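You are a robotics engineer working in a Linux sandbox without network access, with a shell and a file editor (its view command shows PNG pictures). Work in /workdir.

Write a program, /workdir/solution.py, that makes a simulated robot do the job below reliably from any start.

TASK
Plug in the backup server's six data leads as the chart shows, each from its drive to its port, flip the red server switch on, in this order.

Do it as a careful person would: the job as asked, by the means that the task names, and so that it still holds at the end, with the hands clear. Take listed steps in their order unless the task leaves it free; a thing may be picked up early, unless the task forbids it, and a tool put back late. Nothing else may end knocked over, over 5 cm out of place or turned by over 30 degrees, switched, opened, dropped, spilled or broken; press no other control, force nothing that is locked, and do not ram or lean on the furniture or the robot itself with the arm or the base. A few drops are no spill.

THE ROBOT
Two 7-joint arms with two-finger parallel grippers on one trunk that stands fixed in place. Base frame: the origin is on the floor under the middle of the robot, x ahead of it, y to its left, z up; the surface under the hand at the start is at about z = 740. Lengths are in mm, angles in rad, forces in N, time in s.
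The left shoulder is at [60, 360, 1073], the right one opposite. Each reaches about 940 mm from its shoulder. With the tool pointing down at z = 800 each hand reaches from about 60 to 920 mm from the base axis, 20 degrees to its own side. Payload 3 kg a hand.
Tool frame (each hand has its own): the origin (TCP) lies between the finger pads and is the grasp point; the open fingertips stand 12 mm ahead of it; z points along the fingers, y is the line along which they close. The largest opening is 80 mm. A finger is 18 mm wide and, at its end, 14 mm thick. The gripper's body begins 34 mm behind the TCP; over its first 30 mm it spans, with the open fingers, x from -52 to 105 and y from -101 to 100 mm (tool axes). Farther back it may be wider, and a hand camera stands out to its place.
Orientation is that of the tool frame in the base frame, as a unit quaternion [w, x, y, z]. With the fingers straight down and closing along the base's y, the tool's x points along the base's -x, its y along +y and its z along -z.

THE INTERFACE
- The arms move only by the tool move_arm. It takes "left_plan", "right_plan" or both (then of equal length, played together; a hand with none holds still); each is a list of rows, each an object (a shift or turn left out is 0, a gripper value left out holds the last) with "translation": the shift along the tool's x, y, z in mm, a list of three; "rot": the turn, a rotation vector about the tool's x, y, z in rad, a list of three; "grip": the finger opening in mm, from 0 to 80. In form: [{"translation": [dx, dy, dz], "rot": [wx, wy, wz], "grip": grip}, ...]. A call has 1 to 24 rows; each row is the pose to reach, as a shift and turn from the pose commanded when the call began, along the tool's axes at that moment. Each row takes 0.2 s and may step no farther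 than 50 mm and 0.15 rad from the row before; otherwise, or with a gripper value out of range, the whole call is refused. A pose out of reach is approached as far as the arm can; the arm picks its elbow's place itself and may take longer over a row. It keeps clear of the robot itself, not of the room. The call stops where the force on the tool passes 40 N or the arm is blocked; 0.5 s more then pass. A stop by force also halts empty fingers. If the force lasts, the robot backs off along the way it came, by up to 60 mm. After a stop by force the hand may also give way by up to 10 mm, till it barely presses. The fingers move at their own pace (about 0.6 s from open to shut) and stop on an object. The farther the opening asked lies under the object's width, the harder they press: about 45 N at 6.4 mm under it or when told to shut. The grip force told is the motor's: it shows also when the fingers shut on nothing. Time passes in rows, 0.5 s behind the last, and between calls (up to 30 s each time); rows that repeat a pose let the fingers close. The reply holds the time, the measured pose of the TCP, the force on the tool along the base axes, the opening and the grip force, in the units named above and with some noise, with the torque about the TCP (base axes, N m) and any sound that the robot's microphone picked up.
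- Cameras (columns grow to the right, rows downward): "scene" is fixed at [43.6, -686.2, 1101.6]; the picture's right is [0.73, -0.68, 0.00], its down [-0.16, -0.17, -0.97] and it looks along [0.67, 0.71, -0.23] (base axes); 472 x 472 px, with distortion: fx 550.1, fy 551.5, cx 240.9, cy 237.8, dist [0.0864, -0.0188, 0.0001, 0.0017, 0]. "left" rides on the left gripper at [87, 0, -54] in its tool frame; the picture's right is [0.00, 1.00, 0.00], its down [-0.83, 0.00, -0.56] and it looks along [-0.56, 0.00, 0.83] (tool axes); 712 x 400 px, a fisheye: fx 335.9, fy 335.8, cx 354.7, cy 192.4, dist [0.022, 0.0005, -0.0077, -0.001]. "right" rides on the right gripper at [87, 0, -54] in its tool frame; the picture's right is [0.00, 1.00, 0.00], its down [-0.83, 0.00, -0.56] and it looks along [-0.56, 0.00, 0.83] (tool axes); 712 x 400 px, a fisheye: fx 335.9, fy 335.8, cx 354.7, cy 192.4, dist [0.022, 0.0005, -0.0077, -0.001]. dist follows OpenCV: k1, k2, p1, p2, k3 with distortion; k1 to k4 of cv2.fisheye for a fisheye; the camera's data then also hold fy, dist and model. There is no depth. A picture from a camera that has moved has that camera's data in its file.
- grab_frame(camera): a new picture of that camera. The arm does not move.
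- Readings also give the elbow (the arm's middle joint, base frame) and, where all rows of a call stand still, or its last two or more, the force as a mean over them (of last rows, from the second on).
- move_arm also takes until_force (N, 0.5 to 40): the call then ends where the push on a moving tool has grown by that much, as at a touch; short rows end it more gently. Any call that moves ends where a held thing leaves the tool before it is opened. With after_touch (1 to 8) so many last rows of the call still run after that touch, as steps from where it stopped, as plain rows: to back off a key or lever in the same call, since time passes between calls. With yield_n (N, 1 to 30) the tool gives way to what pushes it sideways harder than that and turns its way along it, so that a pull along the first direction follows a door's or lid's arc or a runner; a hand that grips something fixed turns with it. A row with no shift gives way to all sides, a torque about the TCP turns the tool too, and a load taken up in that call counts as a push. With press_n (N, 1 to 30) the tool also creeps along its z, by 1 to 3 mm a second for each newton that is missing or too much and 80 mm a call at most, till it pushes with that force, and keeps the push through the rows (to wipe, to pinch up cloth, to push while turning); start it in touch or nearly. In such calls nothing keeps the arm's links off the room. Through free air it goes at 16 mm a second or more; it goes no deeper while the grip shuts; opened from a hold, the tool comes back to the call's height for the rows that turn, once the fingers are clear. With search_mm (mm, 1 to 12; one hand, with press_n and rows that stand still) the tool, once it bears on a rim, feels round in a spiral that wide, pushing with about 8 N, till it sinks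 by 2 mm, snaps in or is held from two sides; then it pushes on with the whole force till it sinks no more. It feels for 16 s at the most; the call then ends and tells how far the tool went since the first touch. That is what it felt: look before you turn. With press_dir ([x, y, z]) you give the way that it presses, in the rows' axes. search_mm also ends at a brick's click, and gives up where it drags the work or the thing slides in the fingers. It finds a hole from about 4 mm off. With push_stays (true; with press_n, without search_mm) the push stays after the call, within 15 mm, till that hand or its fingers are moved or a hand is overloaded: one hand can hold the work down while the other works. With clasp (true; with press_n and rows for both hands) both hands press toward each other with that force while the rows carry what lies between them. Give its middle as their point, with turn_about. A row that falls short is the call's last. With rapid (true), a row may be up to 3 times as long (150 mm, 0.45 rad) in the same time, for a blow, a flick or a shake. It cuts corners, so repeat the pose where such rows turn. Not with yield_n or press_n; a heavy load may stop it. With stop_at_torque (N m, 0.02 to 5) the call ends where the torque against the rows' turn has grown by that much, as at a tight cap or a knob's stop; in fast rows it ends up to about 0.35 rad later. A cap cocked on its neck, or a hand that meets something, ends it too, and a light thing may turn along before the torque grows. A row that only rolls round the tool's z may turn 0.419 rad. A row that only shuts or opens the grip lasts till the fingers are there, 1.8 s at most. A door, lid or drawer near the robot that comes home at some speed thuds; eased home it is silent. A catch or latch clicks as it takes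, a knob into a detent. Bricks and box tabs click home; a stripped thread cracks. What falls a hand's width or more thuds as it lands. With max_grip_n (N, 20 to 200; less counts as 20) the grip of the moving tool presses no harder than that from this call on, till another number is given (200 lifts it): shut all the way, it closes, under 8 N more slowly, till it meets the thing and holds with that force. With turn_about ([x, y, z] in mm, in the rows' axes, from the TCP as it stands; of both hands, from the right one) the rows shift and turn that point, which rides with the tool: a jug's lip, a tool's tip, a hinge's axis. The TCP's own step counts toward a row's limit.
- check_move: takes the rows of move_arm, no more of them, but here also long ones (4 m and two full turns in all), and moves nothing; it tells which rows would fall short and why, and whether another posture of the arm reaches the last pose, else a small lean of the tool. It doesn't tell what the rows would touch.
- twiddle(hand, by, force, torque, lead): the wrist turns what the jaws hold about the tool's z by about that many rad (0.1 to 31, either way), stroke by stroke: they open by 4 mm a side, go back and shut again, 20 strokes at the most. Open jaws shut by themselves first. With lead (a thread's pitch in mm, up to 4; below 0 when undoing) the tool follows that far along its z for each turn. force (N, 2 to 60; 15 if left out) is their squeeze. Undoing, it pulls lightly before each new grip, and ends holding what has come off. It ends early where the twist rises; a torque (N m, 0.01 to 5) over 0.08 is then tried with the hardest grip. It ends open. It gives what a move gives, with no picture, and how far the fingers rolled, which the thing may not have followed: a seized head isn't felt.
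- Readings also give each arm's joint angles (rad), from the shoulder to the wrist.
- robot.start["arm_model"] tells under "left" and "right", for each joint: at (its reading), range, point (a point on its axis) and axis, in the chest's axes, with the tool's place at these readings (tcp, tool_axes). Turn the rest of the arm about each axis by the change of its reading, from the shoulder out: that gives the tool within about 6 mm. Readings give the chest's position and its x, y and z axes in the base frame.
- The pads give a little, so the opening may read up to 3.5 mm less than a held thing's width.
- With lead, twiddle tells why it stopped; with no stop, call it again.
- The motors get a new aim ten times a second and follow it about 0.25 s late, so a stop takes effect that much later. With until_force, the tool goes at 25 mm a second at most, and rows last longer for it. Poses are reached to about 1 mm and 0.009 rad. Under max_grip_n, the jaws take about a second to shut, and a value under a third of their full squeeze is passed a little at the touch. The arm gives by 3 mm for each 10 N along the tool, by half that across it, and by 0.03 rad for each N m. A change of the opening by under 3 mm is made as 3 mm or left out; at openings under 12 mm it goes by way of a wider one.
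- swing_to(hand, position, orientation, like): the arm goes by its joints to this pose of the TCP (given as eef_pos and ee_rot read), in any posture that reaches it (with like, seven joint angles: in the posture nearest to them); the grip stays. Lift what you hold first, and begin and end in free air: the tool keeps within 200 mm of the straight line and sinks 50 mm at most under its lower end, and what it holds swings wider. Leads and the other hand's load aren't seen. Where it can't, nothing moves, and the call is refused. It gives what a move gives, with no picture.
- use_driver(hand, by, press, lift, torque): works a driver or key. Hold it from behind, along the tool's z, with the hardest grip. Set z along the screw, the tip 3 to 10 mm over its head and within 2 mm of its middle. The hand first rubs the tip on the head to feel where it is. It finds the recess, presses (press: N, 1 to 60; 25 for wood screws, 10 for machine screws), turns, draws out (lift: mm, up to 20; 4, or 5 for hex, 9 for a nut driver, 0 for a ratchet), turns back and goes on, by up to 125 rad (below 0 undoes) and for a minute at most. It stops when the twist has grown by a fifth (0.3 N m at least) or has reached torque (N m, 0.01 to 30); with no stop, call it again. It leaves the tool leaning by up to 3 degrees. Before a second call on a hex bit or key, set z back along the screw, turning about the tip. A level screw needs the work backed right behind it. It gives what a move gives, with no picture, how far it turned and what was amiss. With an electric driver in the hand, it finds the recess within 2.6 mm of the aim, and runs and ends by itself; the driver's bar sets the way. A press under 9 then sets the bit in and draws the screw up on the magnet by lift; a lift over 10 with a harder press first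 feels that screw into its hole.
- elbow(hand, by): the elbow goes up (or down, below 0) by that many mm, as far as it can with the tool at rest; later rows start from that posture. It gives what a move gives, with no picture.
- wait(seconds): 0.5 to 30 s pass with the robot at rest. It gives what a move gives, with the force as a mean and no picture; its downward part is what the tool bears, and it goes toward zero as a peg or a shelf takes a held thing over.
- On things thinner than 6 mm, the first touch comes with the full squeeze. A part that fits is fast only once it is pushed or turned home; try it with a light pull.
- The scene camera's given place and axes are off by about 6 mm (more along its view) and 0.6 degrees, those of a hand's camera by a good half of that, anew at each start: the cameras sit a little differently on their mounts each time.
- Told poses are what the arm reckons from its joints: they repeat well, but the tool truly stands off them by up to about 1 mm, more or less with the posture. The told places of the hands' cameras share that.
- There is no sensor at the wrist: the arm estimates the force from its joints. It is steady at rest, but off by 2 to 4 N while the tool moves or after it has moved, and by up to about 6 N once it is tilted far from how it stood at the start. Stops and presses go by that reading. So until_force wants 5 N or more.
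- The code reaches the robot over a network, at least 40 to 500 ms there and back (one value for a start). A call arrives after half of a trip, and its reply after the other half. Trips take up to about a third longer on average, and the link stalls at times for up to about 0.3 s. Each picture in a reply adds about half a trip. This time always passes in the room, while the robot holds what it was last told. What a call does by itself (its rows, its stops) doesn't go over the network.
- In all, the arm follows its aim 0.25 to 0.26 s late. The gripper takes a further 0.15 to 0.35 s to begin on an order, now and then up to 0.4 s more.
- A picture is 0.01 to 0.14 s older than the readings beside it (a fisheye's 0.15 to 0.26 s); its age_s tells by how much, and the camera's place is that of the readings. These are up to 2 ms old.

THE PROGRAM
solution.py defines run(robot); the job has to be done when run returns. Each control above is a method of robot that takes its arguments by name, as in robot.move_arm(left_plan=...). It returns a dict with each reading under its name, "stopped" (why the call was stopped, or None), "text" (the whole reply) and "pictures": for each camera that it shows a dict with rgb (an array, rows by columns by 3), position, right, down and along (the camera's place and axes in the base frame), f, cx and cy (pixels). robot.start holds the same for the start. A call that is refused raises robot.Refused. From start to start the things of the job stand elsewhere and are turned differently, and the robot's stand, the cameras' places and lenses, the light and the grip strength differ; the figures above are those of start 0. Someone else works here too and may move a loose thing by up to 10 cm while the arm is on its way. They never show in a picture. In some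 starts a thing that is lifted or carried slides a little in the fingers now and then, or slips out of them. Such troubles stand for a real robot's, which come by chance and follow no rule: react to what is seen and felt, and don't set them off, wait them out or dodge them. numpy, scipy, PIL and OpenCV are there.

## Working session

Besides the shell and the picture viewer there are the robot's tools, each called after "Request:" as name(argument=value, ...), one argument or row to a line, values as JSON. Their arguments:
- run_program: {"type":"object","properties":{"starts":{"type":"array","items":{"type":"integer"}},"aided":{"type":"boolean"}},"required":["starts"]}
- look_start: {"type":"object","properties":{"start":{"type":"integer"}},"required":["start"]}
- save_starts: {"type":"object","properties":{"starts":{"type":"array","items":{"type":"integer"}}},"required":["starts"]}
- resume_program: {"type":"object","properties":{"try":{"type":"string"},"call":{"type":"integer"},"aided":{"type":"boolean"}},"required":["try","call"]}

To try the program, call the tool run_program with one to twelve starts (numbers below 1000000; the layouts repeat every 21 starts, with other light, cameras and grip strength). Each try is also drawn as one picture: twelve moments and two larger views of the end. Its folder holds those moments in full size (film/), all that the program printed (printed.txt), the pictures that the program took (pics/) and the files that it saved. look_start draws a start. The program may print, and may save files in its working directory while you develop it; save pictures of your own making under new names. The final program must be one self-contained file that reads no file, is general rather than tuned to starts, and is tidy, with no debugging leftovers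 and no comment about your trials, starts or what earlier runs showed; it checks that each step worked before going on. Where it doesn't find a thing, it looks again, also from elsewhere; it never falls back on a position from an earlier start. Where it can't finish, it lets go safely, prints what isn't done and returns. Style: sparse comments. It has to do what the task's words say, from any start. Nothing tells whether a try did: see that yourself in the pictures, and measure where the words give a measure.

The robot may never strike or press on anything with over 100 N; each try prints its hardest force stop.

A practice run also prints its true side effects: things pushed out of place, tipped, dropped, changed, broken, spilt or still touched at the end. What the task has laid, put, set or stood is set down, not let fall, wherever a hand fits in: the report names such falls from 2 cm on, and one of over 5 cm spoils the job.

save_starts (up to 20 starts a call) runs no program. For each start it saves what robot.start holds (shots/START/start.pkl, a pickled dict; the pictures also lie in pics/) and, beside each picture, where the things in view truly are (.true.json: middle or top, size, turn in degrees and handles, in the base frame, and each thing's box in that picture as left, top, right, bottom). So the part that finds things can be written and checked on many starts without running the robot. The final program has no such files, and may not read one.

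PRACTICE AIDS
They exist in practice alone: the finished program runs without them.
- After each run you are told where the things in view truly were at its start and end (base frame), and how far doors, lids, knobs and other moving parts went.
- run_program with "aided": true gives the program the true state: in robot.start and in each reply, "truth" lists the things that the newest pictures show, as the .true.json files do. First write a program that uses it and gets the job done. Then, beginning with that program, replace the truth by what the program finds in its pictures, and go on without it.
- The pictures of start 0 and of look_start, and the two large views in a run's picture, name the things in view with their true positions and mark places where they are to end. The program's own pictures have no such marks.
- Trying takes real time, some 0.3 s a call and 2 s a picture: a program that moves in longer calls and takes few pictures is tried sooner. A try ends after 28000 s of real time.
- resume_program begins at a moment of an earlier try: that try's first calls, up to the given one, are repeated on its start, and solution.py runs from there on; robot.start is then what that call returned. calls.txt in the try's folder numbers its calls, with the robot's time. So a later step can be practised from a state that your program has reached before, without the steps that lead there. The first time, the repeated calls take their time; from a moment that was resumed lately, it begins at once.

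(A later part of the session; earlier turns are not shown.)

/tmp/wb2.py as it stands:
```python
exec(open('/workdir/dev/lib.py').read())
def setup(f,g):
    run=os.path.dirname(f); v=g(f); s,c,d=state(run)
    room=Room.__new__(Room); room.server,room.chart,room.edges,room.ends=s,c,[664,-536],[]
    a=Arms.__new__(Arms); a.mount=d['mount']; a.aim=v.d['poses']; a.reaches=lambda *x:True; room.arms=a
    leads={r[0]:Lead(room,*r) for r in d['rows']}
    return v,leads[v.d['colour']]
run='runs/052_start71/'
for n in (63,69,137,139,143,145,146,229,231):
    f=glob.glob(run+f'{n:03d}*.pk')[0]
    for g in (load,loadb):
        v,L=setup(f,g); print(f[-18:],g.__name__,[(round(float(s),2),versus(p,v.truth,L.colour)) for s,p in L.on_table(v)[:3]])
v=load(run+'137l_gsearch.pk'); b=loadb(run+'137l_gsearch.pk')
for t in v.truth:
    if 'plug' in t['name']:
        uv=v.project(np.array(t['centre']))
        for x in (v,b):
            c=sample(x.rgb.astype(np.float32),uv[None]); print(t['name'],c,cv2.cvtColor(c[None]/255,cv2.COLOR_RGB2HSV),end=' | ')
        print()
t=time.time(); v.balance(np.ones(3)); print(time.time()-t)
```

```bash
cd /workdir; sed -n 1015,1640p solution.py
```

```text
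class End:
    """One end of a lead: its socket, and the heading and grip of the hand that serves it."""

    def __init__(self, server, socket):
        self.server, self.socket = server, socket
        self.seated, self.since = False, 0
        self.serve_from(0)

    def serve_from(self, turned):
        """From the side a plug is gripped by its width, from the front by its thickness."""
        self.wide, self.heading = turned != 0, self.server.yaw + turned
        self.width = 16.4 if self.wide else 11.6
        self.grip = grip_frame(self.wide, (50 if self.wide else 47) * DEG)

    def plug(self, height=-SEAT):
        """The plug upright, with its tip so high over the socket's rim."""
        return self.server.carry(Frame(self.socket + (TIP + height) * Z, np.diag([1.0, -1.0, -1.0])))

    def pose(self):
        return tool_for(self.plug(), self.grip, self.heading)


class Lead:
    """One lead and its way from the table into its sockets, an end in each hand."""

    def __init__(self, room, colour, drive, port):
        self.room, self.arms, self.server, self.colour = room, room.arms, room.server, colour
        self.driver = "left" if drive < 3 else "right"
        self.porter = OTHER[self.driver]
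        self.drive, self.port = End(self.server, DRIVES[drive]), End(self.server, PORTS[port])
        self.ends = {self.driver: self.drive, self.porter: self.port}
        room.ends += self.ends.values()
        self.spot = np.array([np.clip(self.server(-110, 0, 0)[0], 365, 400), 0, 930])
        self.held = {}
        self.caught = set()
        self.empty = {}
        self.shunned = []
        self.missed = []
        self.snagged = False
        self.fumbles = 0
        self.trouble = "it does not show in its sockets"

    @property
    def done(self):
        return self.drive.seated and self.port.seated

    def choose_side(self, others):
        """Serve the drive from the side, unless the chart, the arm's reach or another plug forbids it."""
        drive, out = self.drive, OUT[self.driver]
        drive.serve_from(outward(self.driver))
        crowded = any(lead.drive.seated and out * (lead.drive.socket - drive.socket)[1] > 0 for lead in others)
        p, R = drive.pose()
        cramped = gap((p, R), self.room.chart, CHART_BOXES) < 6
        if crowded or cramped or not self.arms.reaches(self.driver, (p + [8, 0, 140], R)):
            drive.serve_from(0)

    def ready(self, hand, play=8.5):
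        """Whether a hand holds its plug so that it can be put in."""
        end = self.ends[hand]
        if hand not in self.caught or hand not in self.arms.gripped or abs(self.arms.width(hand) - end.width) > 1.4:
            return False
        off = end.grip.inner(self.held[hand])
        return -4 < off.origin[2] < 7 and np.linalg.norm(off.origin[:2]) < play and off.R[2, 2] > np.cos(10 * DEG)

    def on_table(self, view):
        """The lead's plugs that a picture shows on the table, with how sure each is."""
        screens = ((self.server, SERVER_BOXES), (self.room.chart, CHART_BOXES), (self.arms.tool_of(view), FINGER_BOXES))

        def allowed(places):
            free = (places[..., 0] > 300) & (places[..., 0] < 900) & (self.room.inward(places) > 15)
            return free & ~np.any([hidden(view.pos, places, *screen) for screen in screens], 0)

        return [(share, plug) for share, plug in lying_plugs(view, self.colour, allowed) if share > 0.5]

    def best_pick(self, plugs, hands=HANDS, sure=0.0):
        """The (hand, pose, plug) that is surest and leaves the most room, or None."""
        options = []
        for share, plug in plugs:
            axis = unit(plug.R[:, 2] * [1, 1, 0])
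            share -= 0.1 * sum(np.linalg.norm(plug.origin - place) < 15 for place in self.shunned)
            neighbours = [other for seen, other in plugs
                          if seen > 0.65 and 12 < np.linalg.norm(other.origin - plug.origin) < 90]
            for along, cost, roll, skew, lean in PICK_WAYS if share > sure else ():
                R = turn(axis * roll * DEG) @ attitude(np.arctan2(-axis[1], -axis[0]) + skew * DEG, lean * DEG)
                middle = plug.origin * [1, 1, 0] + along * axis + (TABLE + (4.5 if along < -20 else 6)) * Z
                pose = middle - R[:, 2] * (9 + abs(roll) / 4 + abs(lean) / 8), R
                cost += 30 * any(lands_on(pose, opening_for(pose, plug), other) for other in neighbours)
                cost += 20 * sum(np.linalg.norm(pose[0] - place) < 7 for place in self.missed)
                cost += abs(roll) + abs(skew) + abs(lean)
                room = self.room.clearance(pose)
                for hand in hands:
                    side = np.clip(OUT[hand] * self.server.local(plug.origin)[1], -100, 100)
                    way = min(np.linalg.norm((pose[0] - self.arms.aim[hand][0])[:2]), 30)
                    wrist = spread_of(hand, R) - bearing(hand, pose[0]) / DEG
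                    if room > 3 and side > -100 and -112 < wrist < 200:
                        options.append((60 * share + min(room, 15) + side / 10 - way / 4 - cost, hand, pose, plug))
        for _, hand, pose, plug in sorted(options, key=lambda o: -o[0]):
            if self.arms.reaches(hand, (pose[0] + 80 * Z, pose[1]), pose):
                return hand, pose, plug
        return None

    def search(self):
        plugs = [found for hand in HANDS for found in self.on_table(self.arms.look(hand))]
        for x, y in ((400, 350), (420, 80), (680, 400)):
            for hand in HANDS:
                choice = self.best_pick(plugs, sure=0.8)
                if choice:
                    return choice
                target = np.array([x, y * OUT[hand], TABLE])
                plugs += self.on_table(self.room.view_from(hand, target + [-90, 0, 320], target, straight=False))
                self.room.park(hand)
        choice = self.best_pick(plugs, sure=0.4)
        if choice is None:
            raise Setback(f"no {self.colour} plug was found within reach")
        return choice

    def take(self, hand, pose, plug):
        """Close the last bit of the way and grip; tells whether the hand has something of the right width."""
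        arms = self.arms
        least, most = (1, 8) if by_cord(pose, plug) else (9.5, 18.2)
        arms.move(hand, pose, step=3, rest=1, until_force=12, must=False)
        if np.linalg.norm(arms.pose(hand)[0] - pose[0]) < 4 and least < arms.shut(hand) < most:
            self.held[hand] = Frame(*pose).inner(plug)
            self.caught.discard(hand)
            return True
        arms.open(hand, 26)
        return False

    def home_in(self, hand, pose, plug):
        """Look at a plug from close above, following it if it has moved; gives the pose and the plug anew."""
        arms, seen = self.arms, None
        for height in (80, 80, 120, 80):
            arms.move(hand, (pose[0] + height * Z, pose[1]), rest=2)
            near = [(share, other) for share, other in self.on_table(arms.look(hand))
                    if np.linalg.norm(other.origin - plug.origin) < 130]
            before, choice = pose, self.best_pick(near, [hand], 0.4)
            if choice:
                seen = pose, plug = choice[1:]
                if np.linalg.norm(pose[0] - before[0]) < 15:
                    break
        if seen is None:
            self.shunned += [plug.origin] * 2
            raise Setback(f"the {self.colour} plug was not seen from close by")
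        return seen

    def pick(self):
        """Take one of the plugs off the table, trying other grips where the fingers find no room."""
        arms = self.arms
        self.room.park(*HANDS)
        hand, (p, R), plug = self.search()
        arms.swing(hand, (np.array([p[0], np.clip(p[1], -440, 440), 1040]), R), grip=25)
        for _ in range(3):
            (p, R), plug = self.home_in(hand, (p, R), plug)
            arms.move(hand, (p + 22 * Z, R), step=30, grip=opening_for((p, R), plug), rest=2)
            if self.take(hand, (p, R), plug):
                return self.draw_out(hand, plug)
            self.missed.append(p)
        self.shunned.append(plug.origin)
        raise Setback(f"the {self.colour} plug was not taken")

    def draw_out(self, hand, plug):
        """Draw a loop that lies under the server out along the table, if need be from under a raised foot."""
        arms, helper, (p, R) = self.arms, OTHER[hand], self.arms.aim[hand]
        loop = self.server.local(plug(lattice([-50, 0, 50], [0], [-140, -180])))[:, :2]
        if not self.snagged and not ((loop > SERVER_BOXES[0][0][:2]) & (loop < SERVER_BOXES[0][1][:2])).all(1).any():
            return
        side, start = np.sign(loop[:, 1].mean()), p + 8 * Z
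        way = 240 * R[:, 0] * [1, 1, 0]
        way += max(320 - (p + way)[0], 0) * np.array([1, 1.5 * side, 0])

        # The lean keeps the wrist from its stretched posture, where forces read wrongly.
        leaning = attitude(heading_of(R), -20 * DEG)
        end = self.room.off_shelf(start + way, leaning)[0]

        def pull(via, height, force):
            arms.move(hand, via, (end + height * Z, leaning), step=15, until_force=force, must=False)
            self.snagged = bool(arms.read["stopped"])
            if self.snagged:
                arms.shift(hand, -12 * unit(way), step=15, must=False)

        arms.move(hand, (start + 16 * Z, R))
        early, late = (start + 0.25 * (end - start) + 20 * Z, leaning), (start + 0.45 * (end - start), R)
        pull(early if self.room.clearance(early) > 8 else (late[0] + 20 * Z, R), 25, 7)
        if self.snagged:
            arms.move(hand, (arms.aim[hand][0] * [1, 1, 0] + start[2] * Z, R), step=5, until_force=9, must=False)
            with suppress(Setback), self.room.pinched(helper, side) as lift:
                for height in (35, 50):
                    if self.snagged:
                        lift(height)
                        pull(late, 0, 9)
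            self.rise(helper, arms.aim[helper][0] + 20 * Z)
        if self.snagged:
            arms.open(hand, 26)
            self.shunned += [arms.aim[hand][0]] * 3
            raise Setback(f"the {self.colour} lead is stuck under the server")

    def hang_pose(self, hand):
        """Where a hand must be for the lead's other plug to hang at the spot."""
        R, held = attitude(outward(hand)), self.held[hand]
        cord = max(-held.local(0)[2] - 20, 0)
        drop = np.interp(lean_of(held) / DEG, (52, 65, 80), (320, 345, 355)) - cord
        return self.spot + (38 if cord else 67) * R[:, 0] + drop * Z, R

    def hoist(self, hand):
        """Lift the lead till it hangs free, and bring it to the spot past the server."""
        arms = self.arms
        (p, R), top = arms.aim[hand], self.hang_pose(hand)
        halfway = blend(hand, (p, R), top, 0.5)[1]
        if p[2] < 800:
            y = OUT[hand] * np.clip(OUT[hand] * p[1], max(240 + OUT[hand] * self.server.origin[1], 200), 400)
            beside = np.array([np.clip(p[0] - 50, self.spot[0], 520), y, 0])
            free = p[0] > 380 and self.room.clearance((p + 25 * Z + 35 * R[:, 0], R)) > 8
            off = self.room.off_shelf(p + 60 * Z + 50 * R[:, 0] * free, R)
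            arms.move(hand, off, (beside + 1050 * Z, halfway), (beside + top[0][2] * Z, top[1]), step=30)
        elif p[2] < 1150:
            arms.move(hand, (p + 60 * Z - 30 * X, R), (np.array([min(p[0], 580), p[1], top[0][2]]), halfway), step=25)
        away = arms.aim[hand][0] - self.spot
        if np.linalg.norm(away[:2]) > 120 or abs(arms.aim[hand][0] - top[0])[2] > 30:
            arms.move(hand, top, step=20)

    def circle(self, hand):
        """Three pictures of the spot."""
        eyes = [self.spot + 195 * attitude(outward(hand, degrees))[:, 0] + 55 * Z for degrees in (146, 123, 100)]
        return [self.room.view_from(hand, eye, self.spot + 10 * Z, straight=False) for eye in eyes]

    def hanging(self, hand):
        """The hanging plug, the bend of its cord, and the pictures that show it with their edges."""
        arms, holder = self.arms, OTHER[hand]
        if self.colour == "white" and hand not in self.empty:
            pose = arms.aim[holder]
            arms.shift(holder, 200 * OUT[holder] * Y, step=25)
            self.empty[hand] = self.circle(hand)
            arms.move(holder, pose, step=20, rest=12)
        for enough in (0.68, 0.62, 0.5):
            views = self.circle(hand)
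            if self.colour == "white":
                masks = [(view, change_map(view, before)) for view, before in zip(views, self.empty[hand])]
            else:
                masks = [(view, hue_map(view.rgb, self.colour)) for view in views]
            edges = [(view, edge_map(view, self.colour)) for view in views]
            plug, shares = hanging_plug(masks, edges, self.spot, (60, 60, 48))
            if shares.min() > enough and shares.mean() > enough + 0.09:
                return plug, cord_bend(masks, plug), edges
        self.empty.clear()
        raise Setback(f"the hanging {self.colour} plug was not seen")

    def twist_for(self, hand, plug, bend, reluctance):
        """How the holder should turn the hanging plug: to face the other hand, with the cord bending away from it."""
        grip, holder = self.ends[hand].grip, OTHER[hand]
        options = []
        for sign in (1, -1):
            R = plug.R @ np.diag([sign, sign, 1]) @ grip.R.T
            toward = max(grip_axes(R, grip)[0] @ bend + abs(R[:, 1] @ bend) / 6 - 1, 0) * (1 + 4 * self.fumbles)
            for degrees in np.arange(-357, 360, 3):
                facing = spread_of(hand, turn(Z * degrees * DEG) @ R)
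                holding = spread_of(holder, self.arms.aim[holder][1]) - OUT[holder] * degrees
                if 55 < facing < 146 and -64 < holding < 219:
                    strain = abs(facing - 117) / 15 + max(abs(facing - 102) - 38, 0) / 2
                    strain += max(abs(holding - 75) - 120, 0) / 15
                    options.append((toward + strain + reluctance * (degrees != 0) + abs(degrees) / 200, degrees * DEG))
        return min(options)[1]

    def present(self, hand):
        """Have the holder bring the hanging plug to the spot, turned to suit this hand."""
        arms, holder = self.arms, OTHER[hand]
        for reluctance in (2, 4, 7, 12, 20):
            plug, bend, sights = self.hanging(hand)
            twist = self.twist_for(hand, plug, bend, reluctance)
            if twist == 0 and np.linalg.norm(plug.origin - self.spot) < 35:
                return plug, sights
            p, R = arms.aim[holder]
            path = []
            # A little lift on the way makes the plug follow the cord's twist.
            for s in np.linspace(0, 1, int(abs(twist) / 0.13) + 5):
                spin = turn(Z * twist * s)
                place = plug.origin + s * (self.spot - plug.origin) + spin @ (p - plug.origin)
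                path.append((np.minimum(place, [np.inf, np.inf, 1300]) + 25 * (1 - s) * Z, spin @ R))
            arms.move(holder, *path, rest=8, must=False)
< truncated lines 280-324 >
...0, 1], grip_frame(wide, lean_of(self.held[hand])).R))

        def clear_of_pads(points):
            x, y, z = tool.local(points).T
            return (abs(y) < 4) | ((z + 54) / (87 - x) > 66 / 78 + 0.02)

        ray, axes = unit(plug.origin - view.pos), grip_axes(tool.R, self.held[hand])
        shifts = lattice([0], np.arange(-1, 1.1, 0.5), np.arange(-8, 8.1, 0.5)) @ [ray, *axes[1:]]
        spread = [0.6, 1.5, 2, 0.02, 0.01, 0.01] if wide else [1.5, 0.6, 2, 0.01, 0.02, 0.01]
        rough = slide_plug(view, image, plug, shifts, clear_of_pads)
        self.held[hand] = tool.inner(fit_plug([(view, image)], rough, spread, (4, 3, 2, 2), clear_of_pads)[0])
        return view

    def abreast(self, hand):
        return self.spot + [0, 110 * OUT[hand], 160], attitude(outward(hand), 25 * DEG)

    def come_abreast(self, must=True):
        """Bring the hands side by side, the lower one first out from under the other, with the lead slack."""
        arms = self.arms
        lower, upper = sorted(HANDS, key=lambda h: arms.aim[h][0][2])
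        below, above = arms.aim[lower][0], arms.aim[upper][0]
        if above[2] > 1200:
            out = max(130 + OUT[lower] * (above - below)[1], 0)
            arms.shift(lower, out * OUT[lower] * Y + (15 + 0.35 * out) * Z, step=25, must=False)
        arms.travel({h: [self.abreast(h)] for h in HANDS}, step=25, must=must)

    def let_hang(self, hand):
        """With both ends held: bring one hand under the other and let its plug go."""
        arms, holder = self.arms, OTHER[hand]
        if arms.aim[hand][0][2] > arms.aim[holder][0][2] - 200:
            self.come_abreast()
            low = self.spot + 25 * Z, attitude(outward(hand, 105), np.clip(lean_of(self.held[hand]), LEAN, 70 * DEG))
            arms.travel({hand: [low], holder: [self.hang_pose(holder)]}, step=25)
        arms.open(hand, 50)
        arms.move(hand, (self.spot + [30, 130 * OUT[hand], 30], attitude(outward(hand, 110), LEAN)), step=30)

    def fetch(self):
        """Get each end into its hand, in the grip that its socket needs."""
        for _ in range(10):
            holders = sorted(self.arms.gripped, key=lambda h: self.arms.aim[h][0][2])
            unready = [h for h in holders if not self.ready(h, 6)]
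            if not holders:
                self.pick()
            elif len(holders) == 1:
                self.hoist(holders[0])
                self.catch(OTHER[holders[0]])
            elif unready:
                self.let_hang(unready[0])
            else:
                return
        raise Setback(f"the {self.colour} plugs could not be gripped well")

    def over(self, hand, height, shift=0.0, slant=0.0):
        """The hand's pose that has the tip of its plug so high over the socket."""
        end = self.ends[hand]
        spin = slant * attitude(end.heading)[:, 1]
        return tool_for(end.plug(height).nudged(shift + np.cross(spin, TIP * Z), spin), self.held[hand], end.heading)

    def aside(self):
        """Where the port's hand waits while the other is at the drive."""
        p = self.server(70, self.drive.socket[1] + 200 * OUT[self.porter], 1040)
        reach = p - [60, 360 * OUT[self.porter], 1040]
        return p - max(np.linalg.norm(reach) - 750, 0) * unit(reach), attitude(outward(self.porter))

    def to_drive(self):
        arms, driver = self.arms, self.driver
        self.come_abreast()
        high = self.over(driver, 130)
        upright = high[0], attitude(outward(driver), 20 * DEG)
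        if self.drive.wide and arms.reaches(driver, (upright[0] + 15 * X, upright[1])):
            high = upright
        arms.travel({driver: [high], self.porter: [self.aside()]}, step=30, rest=1)
        self.room.follow([arms.look(h) for h in HANDS])
        arms.move(driver, self.over(driver, 100), self.over(driver, 20), step=25, rest=2)

    def to_port(self):
        arms, hand, front = self.arms, self.porter, self.server.R[:, 0]
        arms.move(hand, (self.over(hand, 210)[0] - 70 * front, attitude(self.port.heading, 10 * DEG)), step=30, rest=1)
        self.room.follow([arms.look(hand)])
        arms.move(hand, self.over(hand, 70, -70 * front), step=30)
        arms.move(hand, self.over(hand, 20), step=15, rest=2)

    def depth(self, hand):
        tip = Frame(*self.arms.pose(hand))(self.held[hand](TIP * Z))
        return (self.ends[hand].socket - self.server.local(tip))[2]

    def press(self, hand, rock=0.0, **options):
        """Push the plug down, rocking it about its tip if asked, and ease off again; tells whether it snapped in."""
        arms, since = self.arms, len(self.arms.sounds)
        free = arms.force(hand)
        rows = [{"rot": [0, rock * min(1, (i + 1) / 3), 0]} for i in range(8)]
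        if rock:
            options["turn_about"] = self.held[hand](TIP * Z).tolist()
        arms.call("move_arm", **{hand + "_plan": rows}, press_dir=(-arms.aim[hand][1][2]).tolist(), **options)
        arms.settle(hand)
        arms.shift(hand, (arms.force(hand) - free) * [0.2, 0.2, 0.3], rest=1, must=False)
        arms.settle(hand)
        return arms.heard("snap", since)

    def port_offset(self, view):
        """Where the picture that shows the plug has its port: along and across the line of sight."""
        server, count = refit_server([view], self.server)
        off = (server(self.port.socket) - self.server(self.port.socket)) @ attitude(self.port.heading)[:, :2]
        return off * [0.5, 1] * (count >= 50)

    def seat(self, hand):
        """Press the plug home from where it hovers, feeling for the mouth if need be; tells whether it snapped in."""
        across = self.server.R[:, 1]
        start = self.arms.aim[hand][0] @ across
        snapped = self.press(hand, press_n=25) or self.depth(hand) < 14 and self.press(hand, press_n=28, search_mm=2.5)
        for rock in (-5, 10, -15):
            if not snapped and 2 < self.depth(hand) < 14 and abs(self.arms.aim[hand][0] @ across - start) < 5:
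                snapped = self.press(hand, rock * DEG, press_n=30)
        return snapped

    def recheck(self, hand):
        """Inspect the held plug; where it seems to have slid, look again against another background."""
        arms, before, (p, R) = self.arms, self.held[hand], self.arms.aim[hand]
        view = self.inspect(hand)
        if np.linalg.norm(self.held[hand].origin - before.origin) > 3:
            arms.move(hand, (p - 40 * R[:, 2], R), step=15, rest=2)
            self.held[hand] = before
            self.inspect(hand)
            arms.move(hand, self.over(hand, 20), step=15)
        return view

    def insert(self, hand):
        """Try for the socket's mouth, mainly along the line of sight, where the plug's place is least sure."""
        arms, end = self.arms, self.ends[hand]
        for probe in PROBES:
            view = self.recheck(hand)
            if not self.ready(hand, 12):
                break
            shift = attitude(end.heading)[:, :2] @ (probe + self.port_offset(view) if end is self.port else probe)
            # Near the end of the wrist's range the plug goes in a little aslant.
            slant = 3.5 * DEG * (arms.read[hand + "_joint angles"][5] < -0.52)
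            arms.move(hand, *(self.over(hand, height, shift, slant) for height in (8, 2)), step=8, rest=2)
            end.seated, end.since = self.seat(hand), len(arms.sounds)
            if end.seated:
                return self.leave(hand)
            astray = self.depth(hand) > 14
            p, R = arms.aim[hand]
            arms.move(hand, (p + (15 + max(self.depth(hand), 0)) * Z, R), self.over(hand, 20), step=8, rest=2)
            if astray:
                break
        self.caught.discard(hand)
        raise Setback(f"the {self.colour} plug did not go in")

    def rise(self, hand, clear, onward=0.0):
        """Take an empty hand up by way of a clear place, dodging any lead that hooks on to it."""
        arms, R = self.arms, self.arms.aim[hand][1]
        back, side = -R[:, 2] * [1, 1, 0], R[:, 1]
        for dodge in (0 * Z, 70 * back, 50 * side + 30 * back, -50 * side + 30 * back, -40 * back):
            start = clear + dodge
            if dodge.any() and self.room.clearance((start, R)) < 5:
                continue
            top = start + max(1070 - start[2], 0) * (Z + 0.1 * back)
            out = top + np.clip(350 - OUT[hand] * top[1], 0, onward) * OUT[hand] * Y
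            arms.move(hand, (clear, R), (start, R), (top, R), (out, R), step=25, until_force=11, must=False)
            if not arms.read["stopped"]:
                break
        self.room.park(hand)

    def leave(self, hand):
        """Let go of a seated plug and draw back from it."""
        arms, end = self.arms, self.ends[hand]
        arms.open(hand, end.width + 14)
        arms.settle(hand)
        p, R = arms.aim[hand]
        self.rise(hand, p + 35 * Z if end.wide else p - 45 * R[:, 2])

    def unplug(self, hand):
        """Pull the only seated plug out again, so that the other end can be caught as it hangs."""
        arms, end = self.arms, self.ends[hand]
        if OTHER[hand] in arms.gripped:
            arms.move(OTHER[hand], self.aside(), step=30)
        end.seated = self.shown(end, self.room.overview(hand))
        if not end.seated:
            return
        p, R = end.pose()
        above = (p - 60 * R[:, 2]) * [1, 1, 0] + 1050 * Z, attitude(heading_of(R), 15 * DEG)
        arms.swing(hand, above, grip=end.width + 14)
        arms.move(hand, (p - 24 * R[:, 2], R), step=30, until_force=15)
        if not self.take(hand, (p, R), end.plug()):
            raise Setback(f"the seated {self.colour} plug was not taken")
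        since = len(arms.sounds)
        end.seated = not (arms.shift(hand, 30 * Z, step=3, must=False) or arms.heard("pop", since))
        if end.seated:
            raise Setback(f"the {self.colour} plug would not come out")
        if not arms.shift(hand, 150 * Z, step=20, until_force=11, must=False) and arms.read["stopped"]:
            arms.move(hand, (p + 25 * Z, R), step=20, until_force=15, must=False)
            arms.open(hand, end.width + 14)
            raise Setback(f"the hand hooked a lead while it pulled the {self.colour} plug")

    def withdraw(self):
        """Get both hands up into free air after a setback."""
        arms = self.arms
        for hand in HANDS:
            p, R = arms.aim[hand]
            if hand in arms.gripped and self.ends[hand].seated:
                self.leave(hand)
            elif hand not in arms.gripped:
                arms.open(hand, np.clip(arms.width(hand), 30, 80))
                self.rise(hand, self.room.off_shelf(p - 40 * R[:, 2] * (p[2] < 1000), R)[0], 250)
            elif arms.outstretched(hand):
                arms.swing(hand, (p + [-70, 40 * OUT[hand], 30], R))
            elif 800 < p[2] < 930:
                p, R = self.room.off_shelf(p, R)
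                arms.move(hand, (p, R), (p * [1, 1, 0] + 930 * Z, R), step=25, must=False)

    def set_down(self):
        """Lay what the hands still hold on the table in front of the server."""
        arms = self.arms
        holders = list(arms.gripped)
        arms.gripped = {}
        if len(holders) == 2:
            self.come_abreast(must=False)
        for height, options in ((1000, {}), (TABLE + 28, {"until_force": 11})) if holders else ():
            poses = {h: [(self.server(-150, 125 * OUT[h], height), attitude(self.server.yaw))] for h in holders}
            arms.travel(poses, step=20, must=False, **options)
        for hand in holders:
            arms.open(hand, 50)
        self.withdraw()

    def shown(self, end, views):
        """Whether the pictures between them show the plug all the way down in its socket."""
        plug, covers = end.plug(), []
        for view in views:
            if self.colour == "white":
                image = np.clip(view.rgb.min(2) / 30 - 1.5, 0, 1) * (view.rgb.min(2) > 0.6 * view.rgb.max(2))
            else:
                image = hue_map(view.rgb, self.colour)
            toward = unit((view.pos - plug.origin) * [1, 1, 0])
            axes = [toward, np.cross(Z, toward), Z]
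            bands = [lattice([7], [-3, 0, 3], [z - 1.5, z + 1.5]) @ axes for z in (-7, 0, 7)]
            covers.append([sample(image, view.project(plug.origin + band)).mean() for band in bands])
        return np.max(covers, 0).min() > (0.45 if self.arms.heard("pop", end.since) else 0.15)

    def connect(self, others):
        """Seat both ends, from whatever state the lead is in."""
        troubles = []
        for attempt in range(6):
            try:
                if attempt:
                    self.withdraw()
                if attempt == 3 and troubles[-1] == troubles[-2] and not (self.drive.seated or self.port.seated):
                    self.set_down()
                self.choose_side(others)
                if self.port.seated and not self.drive.seated:
                    self.unplug(self.porter)
                if self.drive.seated and not self.port.seated and not self.ready(self.porter):
                    self.unplug(self.driver)
                if not self.drive.seated:
                    self.fetch()
                    self.to_drive()
                    self.insert(self.driver)
                if not self.port.seated:
                    self.to_port()
                    self.insert(self.porter)
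                return
            except Setback as why:
                self.trouble = str(why)
                troubles.append(self.trouble)
        for step in (self.withdraw, self.set_down):
            with suppress(Setback):
                step()


def plug_in(room):
    """Connect the leads from the middle drives outward and check them; gives those that are not in."""
    rows = sorted(room.survey(), key=lambda row: (3, 4, 2, 1, 0, 5).index(row[1]))
    leads = missing = [Lead(room, *row) for row in rows]
    for _ in range(3):
        for lead in missing:
            lead.connect(leads)
            if not lead.done:
                room.overview(*HANDS)
        progress = any(lead.done for lead in missing)
        views = room.overview(*HANDS)
        for lead in leads:
            for end in lead.ends.values():
                end.seated = end.seated and lead.shown(end, views)
        missing = [lead for lead in leads if not lead.done]
        if not missing or not progress:
            break
    return missing


def run(robot):
    room = Room(robot)
    try:
        missing = plug_in(room)
        for lead in missing:
            print(f"Not done: the {lead.colour} lead is not plugged in: {lead.trouble}.")
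        if missing:
            print("Not done: the switch was left off.")
        elif room.switch_on():
            print("All six leads are plugged in, and the server is on.")
        else:
            print("Not done: the leads are plugged in, but the switch did not come on.")
    except Setback as why:
        print(f"Not done: {why}. The leads may be incomplete, and the server is not known to be on.")
```

```bash
cd /workdir; cat /tmp/lab.py; echo ------; cat /tmp/wb4.py; echo ------; cat dev/lib.py; ls; ls tries 2>/dev/null | tail -30
```

```text
exec(open('/workdir/dev/lib.py').read())
ims=[]
for n in (296,302,306,319,340,351):
    v=pic(f'runs/054_start210/pics/{n}_left.png')
    pl=lying_plugs(v,'green',lambda p:(p[...,1]>260)&(p[...,0]>300)&(p[...,0]<900)&(p[...,1]<600))
    print(n,[(round(float(s),2),p.origin[:2].round()) for s,p in pl])
    if n in (302,306,351):
        p=Frame(np.array([590.,420,746]),np.eye(3)); c=v.project(p.origin).astype(int)
        for src in (v.rgb,np.repeat((table_map(v,'green',None)*255).astype(np.uint8)[...,None],3,2)):
            ims.append(cv2.resize(np.ascontiguousarray(src[c[1]-70:c[1]+70,c[0]-100:c[0]+100][::-1,::-1]),None,fx=3,fy=3,interpolation=cv2.INTER_CUBIC))
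montage(ims,2)
------
exec(open('/tmp/wb2.py').read().split("run='runs")[0])
part=int(sys.argv[1])
runs=sorted(glob.glob('runs/052*')+['runs/048_start45','runs/048_start49','runs/048_start43','runs/048_start54'])[part::2]
for run in runs:
    res={'t':[[],[]],'h':[[],[]],'w':[[],[]]}; ph=[]
    for f in sorted(glob.glob(run+'/*home_in.pk'))[:8]:
        for k,g in enumerate((load,loadb)):
            v,L=setup(f,g); pl=L.on_table(v); res['w' if L.colour=='white' else 't'][k].append(pl[0][0] if pl else 0)
    fs=[f for f in sorted(glob.glob(run+'/*hanging.pk')) if '_whang' not in f]
    trip=[fs[i:i+3] for i in range(0,len(fs)-2,3)][::max(1,len(fs)//15)][:6]
    for tr in trip:
        for k,g in enumerate((load,loadb)):
            vs=[g(f) for f in tr]; c=vs[0].d['colour']
            p,sh=hanging_plug([(v,hue_map(v.rgb,c)) for v in vs],[(v,edge_map(v,c)) for v in vs],vs[0].d['spot'],(60,60,48))
            res['h'][k].append(sh.mean())
            if k and c=='purple' and sh.mean()>0.8:
                m=np.median(sample(vs[0].rgb.astype(np.float32),vs[0].project(p.origin+lattice([-2,0,2],[-2,0,2],[-4,0,4]))),0); ph.append(cv2.cvtColor(m[None,None]/255,cv2.COLOR_RGB2HSV)[0,0,0])
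    print(run[5:],*[f"{n}:{np.array(r[0])}->{np.array(r[1])}" for n,r in res.items()],np.array(ph),flush=True)
------
import glob,pickle,time,sys,os
exec(''.join(open(f).read() for f in sorted(glob.glob('/workdir/src/*.py'))))
np.set_printoptions(precision=2,suppress=True,linewidth=170)
def old(f,h=None): return View(pickle.load(open(f,'rb'))['pic'],h)

def load(f):
    d=pickle.load(open(f,'rb')); p=d['pic']; p['rgb']=cv2.imdecode(p['rgb'],1); v=View(p,d['hand']).correct(d['error']); v.d=d; v.truth=d['truth']; v.name=f; return v
def state(run):
    d=pickle.load(open(run+'/state.pk','rb')); return Frame(*d['server']),Frame(*d['chart']),d
def montage(ims,cols,out='v/a.png'):
    h=max(i.shape[0] for i in ims); w=max(i.shape[1] for i in ims)
    ims=[np.pad(i,((0,h-i.shape[0]),(0,w-i.shape[1]),(0,0))) for i in ims]
    while len(ims)%cols: ims.append(np.zeros_like(ims[0]))
    cv2.imwrite(out,np.vstack([np.hstack(ims[i:i+cols]) for i in range(0,len(ims),cols)])[...,::-1])
def shown(v,s=1):
    im=cv2.resize(np.ascontiguousarray(v.rgb[::-1,::-1]),None,fx=s,fy=s,interpolation=cv2.INTER_AREA); cv2.putText(im,v.name.split('/')[-1][:-3],(5,16),0,0.5,(255,255,0),1); return im
def draw(v,plug,half=60,s=3,img=None,col=(255,0,255)):
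    c=v.project(plug.origin); x0,y0=np.clip((c-half).astype(int),0,np.array(v.rgb.shape[1::-1])-2*half)
    src=v.rgb if img is None else np.repeat((img*255).astype(np.uint8)[...,None],3,2)
    im=cv2.resize(src[y0:y0+2*half,x0:x0+2*half],None,fx=s,fy=s,interpolation=cv2.INTER_CUBIC)
    for p in v.project(plug_outline(v,plug,True)[0]): cv2.circle(im,tuple((((p-[x0,y0])+.5)*s-.5).round().astype(int).tolist()),1,col,-1)
    return np.ascontiguousarray(im[::-1,::-1])
def versus(plug,truth,colour):
    ts=[t for t in truth or [] if t['name']==colour+' plug']
    if not ts: return 'no truth'
    c=plug(0.5*Z); t=min(ts,key=lambda t:np.linalg.norm(t['centre']-c)); w=plug.R[:,0]
    return f"d{(c-t['centre']).round(1)} yaw{wrap(np.arctan2(w[1],w[0])-t['yaw']*DEG,np.pi)/DEG:.0f} tilt{np.arccos(-plug.R[2,2])/DEG:.0f}/{t['tilt']}"
_casts={}
def loadb(f):
    """an old run's picture, balanced"""
    v=load(f); run=os.path.dirname(f)
    if (run,v.hand) not in _casts: _casts[run,v.hand]=load(glob.glob(run+'/00[12]'+v.hand[0]+'_*.pk')[0]).cast()
    return v.balance(_casts[run,v.hand])
import json
def pic(f):
    """a picture of an unaided try, balanced"""
    def one(f):
        d=json.load(open(f[:-4]+'.json')); d['rgb']=np.ascontiguousarray(cv2.imread(f)[...,::-1]); v=View(d,'left' if 'left' in f else 'right'); v.name=f; return v
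    v=one(f); first=sorted(glob.glob(os.path.dirname(f)+f'/*_{v.hand}.png'))[0]
    return v.balance(one(first).cast())
__pycache__
dev
pics
runs
shots
solution.py
src
start0
v
```

```bash
cd /workdir; cat /tmp/wb2.py; nproc; free -g | head -2; df -h /workdir | tail -1; for r in 045 046 047 048 049 050 051 052 053; do echo $r $(ls -d runs/${r}_* 2>/dev/null | wc -l) $(ls runs/${r}_*/*home_in.pk 2>/dev/null | wc -l) $(ls runs/${r}_*/*search.pk 2>/dev/null | wc -l); done; ls runs | cut -c1-3 | uniq | tr '\n' ' '
```

```text
exec(open('/workdir/dev/lib.py').read())
def setup(f,g):
    run=os.path.dirname(f); v=g(f); s,c,d=state(run)
    room=Room.__new__(Room); room.server,room.chart,room.edges,room.ends=s,c,[664,-536],[]
    a=Arms.__new__(Arms); a.mount=d['mount']; a.aim=v.d['poses']; a.reaches=lambda *x:True; room.arms=a
    leads={r[0]:Lead(room,*r) for r in d['rows']}
    return v,leads[v.d['colour']]
run='runs/052_start71/'
for n in (63,69,137,139,143,145,146,229,231):
    f=glob.glob(run+f'{n:03d}*.pk')[0]
    for g in (load,loadb):
        v,L=setup(f,g); print(f[-18:],g.__name__,[(round(float(s),2),versus(p,v.truth,L.colour)) for s,p in L.on_table(v)[:3]])
v=load(run+'137l_gsearch.pk'); b=loadb(run+'137l_gsearch.pk')
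for t in v.truth:
    if 'plug' in t['name']:
        uv=v.project(np.array(t['centre']))
        for x in (v,b):
            c=sample(x.rgb.astype(np.float32),uv[None]); print(t['name'],c,cv2.cvtColor(c[None]/255,cv2.COLOR_RGB2HSV),end=' | ')
        print()
t=time.time(); v.balance(np.ones(3)); print(time.time()-t)
2
               total        used        free      shared  buff/cache   available
Mem:               3           0           3           0           0           3
/dev/vda        252G   24G   58G  30% /
045 1 0 0
046 1 0 0
047 8 52 116
048 12 86 185
049 12 105 258
050 2 20 34
051 2 16 24
052 12 147 292
053 6 39 78
003 004 005 006 007 008 009 010 011 012 013 014 016 017 018 019 020 021 022 023 024 025 026 027 028 029 030 031 032 033 034 035 036 037 038 039 040 041 042 043 044 045 046 047 048 049 050 051 052 053 054 
```

```bash
cd /workdir; sed -n 1292,1340p solution.py; cat dev/timeline.py; python3 dev/timeline.py 054
```

```text
                path.append((np.minimum(place, [np.inf, np.inf, 1300]) + 25 * (1 - s) * Z, spin @ R))
            arms.move(holder, *path, rest=8, must=False)
        raise Setback(f"the {self.colour} plug would not hang to suit")

    def catch(self, hand):
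        """Take the plug that hangs from the other hand."""
        arms, grip = self.arms, self.ends[hand].grip
        arms.swing(hand, (self.spot + [30, 200 * OUT[hand], 80], attitude(outward(hand, 120), 35 * DEG)), grip=50)
        for _ in range(2):
            plug, sights = self.present(hand)
            p, R = tool_for(plug, grip, outward(hand, 120))
            arms.swing(hand, (p + 45 * grip_axes(R, grip)[0], R), rest=0)
            view = arms.look(hand)
            sights.append((view, edge_map(view, self.colour)))
            plug, shares = fit_plug(sights, plug, [3, 3, 3, 0.1, 0.1, 0.2], (4, 3, 2, 2))
            if shares[-1] > 0.6:
                break
        for _ in range(3):
            p, R = tool_for(plug, grip, outward(hand, 120))
            arms.move(hand, (p, R), step=12, rest=3)
            plug = self.between_fingers(hand, plug)
            self.held[hand] = Frame(*arms.pose(hand)).inner(plug)
            off = grip_axes(np.eye(3), grip) @ (self.held[hand].origin - grip.origin)
            if off[0] > -3.5 and abs(off[2]) < 2:
                break
        if off[0] < -6 or arms.shut(hand) < 1:
            self.fumbles += 1
            arms.open(hand, 50)
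            arms.shift(hand, 60 * grip_axes(R, grip)[0], step=20)
            raise Setback(f"the hanging {self.colour} plug was missed")
        self.fumbles = 0
        self.caught.add(hand)
        self.inspect(hand)

    def between_fingers(self, hand, plug):
        view = self.arms.look(hand)
        image = edge_map(view, self.colour)
        ray, axes = unit(plug.origin - view.pos), grip_axes(self.arms.aim[hand][1], self.ends[hand].grip)
        shifts = lattice(np.arange(-4, 19, 2), np.arange(-5, 5.1, 0.5), np.arange(-6, 4.1, 0.5)) @ [ray, *axes[1:]]
        rough = slide_plug(view, image, plug, shifts)
        return fit_plug([(view, image)], rough, [2, 2, 2, 0.02, 0.02, 0.02], (3, 2, 2))[0]

    def inspect(self, hand):
        """See how the plug sits in the fingers."""
        view = self.arms.look(hand)
        image, tool, wide = edge_map(view, self.colour), self.arms.tool_of(view), self.ends[hand].wide
        plug = tool.carry(Frame(self.held[hand].origin * [1, 0, 1], grip_frame(wide, lean_of(self.held[hand])).R))

        def clear_of_pads(points):
import glob,sys,json,re,numpy as np
def shots(r):
    out=[]
    for f in sorted(glob.glob(r+'/pics/*.json'),key=lambda f:int(f.split('/')[-1].split('_')[0])):
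        if 'scene' in f or 'true' in f: continue
        d=json.load(open(f)); p=np.array(d['position']); a=np.array(d['along']); r_=np.array(d['right']); dn=np.array(d['down'])
        z=0.83*a-0.56*dn; x=-0.56*a-0.83*dn; tcp=p-87*x+54*z; lean=np.degrees(np.arccos(np.clip(-z[2],-1,1)))
        if abs(tcp[2]-1070)<4 and abs(tcp[0]-470)<4: k='P'      # parked
        elif lean<32 and 815<tcp[2]<890: k='H'                  # close over a lying plug
        elif abs(p[2]-985)<3: k='o'                             # hanging view
        elif 38<lean<60 and 900<tcp[2]<990 and tcp[0]<470: k='c'
        elif 38<lean<60 and tcp[2]<915: k='i'
        else: k='.'
        out.append((k,f,tcp))
    return out
if __name__=='__main__':
    for r in sorted(glob.glob(f'/workdir/runs/{sys.argv[1]}_*'),key=lambda r:int(r.split('start')[1])):
        s=''.join(k for k,_,_ in shots(r)); s=s.replace('ooo','O'); s=re.sub(r'(?<!P)PP',' PP',s)
        print(r.split('start')[1],'picks',len(re.findall(r'PP\.*H',s)),s)
20 picks 6 .... PP.......... PPHOOcccOO.....i.i PPHOOcccOOOccc..i.ii PPHOOcccOccc..i.i PPHOOcccOccc..i.i PPHOOcccOccc..i.i PPHHOcccccOOcccOOccc..i.i......H
210 picks 7 .... PP.......... PPHOOcccOO.....i.i PPHOOcccOOOccc..i.i PPHHHH PP......HOOcccOO...OO.....i.i PPHOOcccOOcccOOccc..i.i PPHOOOcccOO.....i.i PPHOOccccOO.....i.i......H
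214 picks 6 .... PP.......... PPHOOccccOO.....i.i PPHOOOcccOOOOccc..i.ii PPHOOcccOO.....i.i PPHOcccOOccc..i.i PPHOOcccOO.....i.i PP......HOOccccOO.....i.i......H
216 picks 6 .... PP.......... PPHOOcccOO.....i.i PPHOOOcccOOOOO.....i.i PPHOOcccOO.....i.i PPHOOcccOOccc..i.i PPHOOcccOO.....i.i PPHOOcccOO.....i.i......H
218 picks 6 .... PP.......... PPHOOcccOO.....i.i PPHOOOcccOOOccc..i.ii PPHOOcccOO.....i.i PPHOcccOOccc..i.i PPHOOcccOO.....i.i PPHOOccccOO.....i.i......H
219 picks 6 .... PP.......... PPHOOcccOO.....i.i PPHOOcccOOOccc..i.i PPHOOcccOccc..i.i PPHOO...OOO.....iii.i PPHOOOcccOOOccc..i.i PPHOOcccOO.....i.i......H
220 picks 6 .... PP.......... PPHOOccccOO.....i.i PPHOOcccOOOccc..i.i PPHOOcccOO.....i.i PPHOOcccOOccc..i.i PPHOOcccOO.....i.i PPHOOcccOOccc..i.i......H
221 picks 6 .... PP.......... PPHOOOcccOO.....i.i PPHOOcccOOOccc..i.i PPHOOcccOO.....i.iiii PPHOcccOO.....i.i PPHOO...OO.....i.i PPHOOcccOO.....i.i......H
223 picks 6 .... PP.......... PPHOOcccOO.....i.i PPHOOcccOOOOccc..i.ii PPHOOcccOO...o.i.i PPHOOcccOOOccco.i.i PPHOOcccOO...o.i.i PPHOOcccOO.....i.i......H
224 picks 6 .... PP.......... PPHOOcccOO.....i.i PPHOOcccOOOcccc..i.i PPHOOcccOO...o.i.i PPHOcccOOccco.i.i PPHOOcccOO.....i.i PPHOOcOcccOO.....i.i......H
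225 picks 6 .... PP.......... PPHOOOcccOO.....i.i PPHOOcccOOOccccc..i.i...OO...OO.....i.i PPHOOcccOO.....i.i PPHHOcccOOccc..i.i PPHOOcccOO.....i.i PPHOO...OO.....i.i......H
226 picks 6 .... PP.......... PPHOOcccOO.....i.i PP..HOOcccOOOccc..iii.i PPHOOcccOO.....i.i PPHOcccOOccc..i.i PPHOcccOOccc..i.i PPHOOcccOOcccOO.....i.i......H
```

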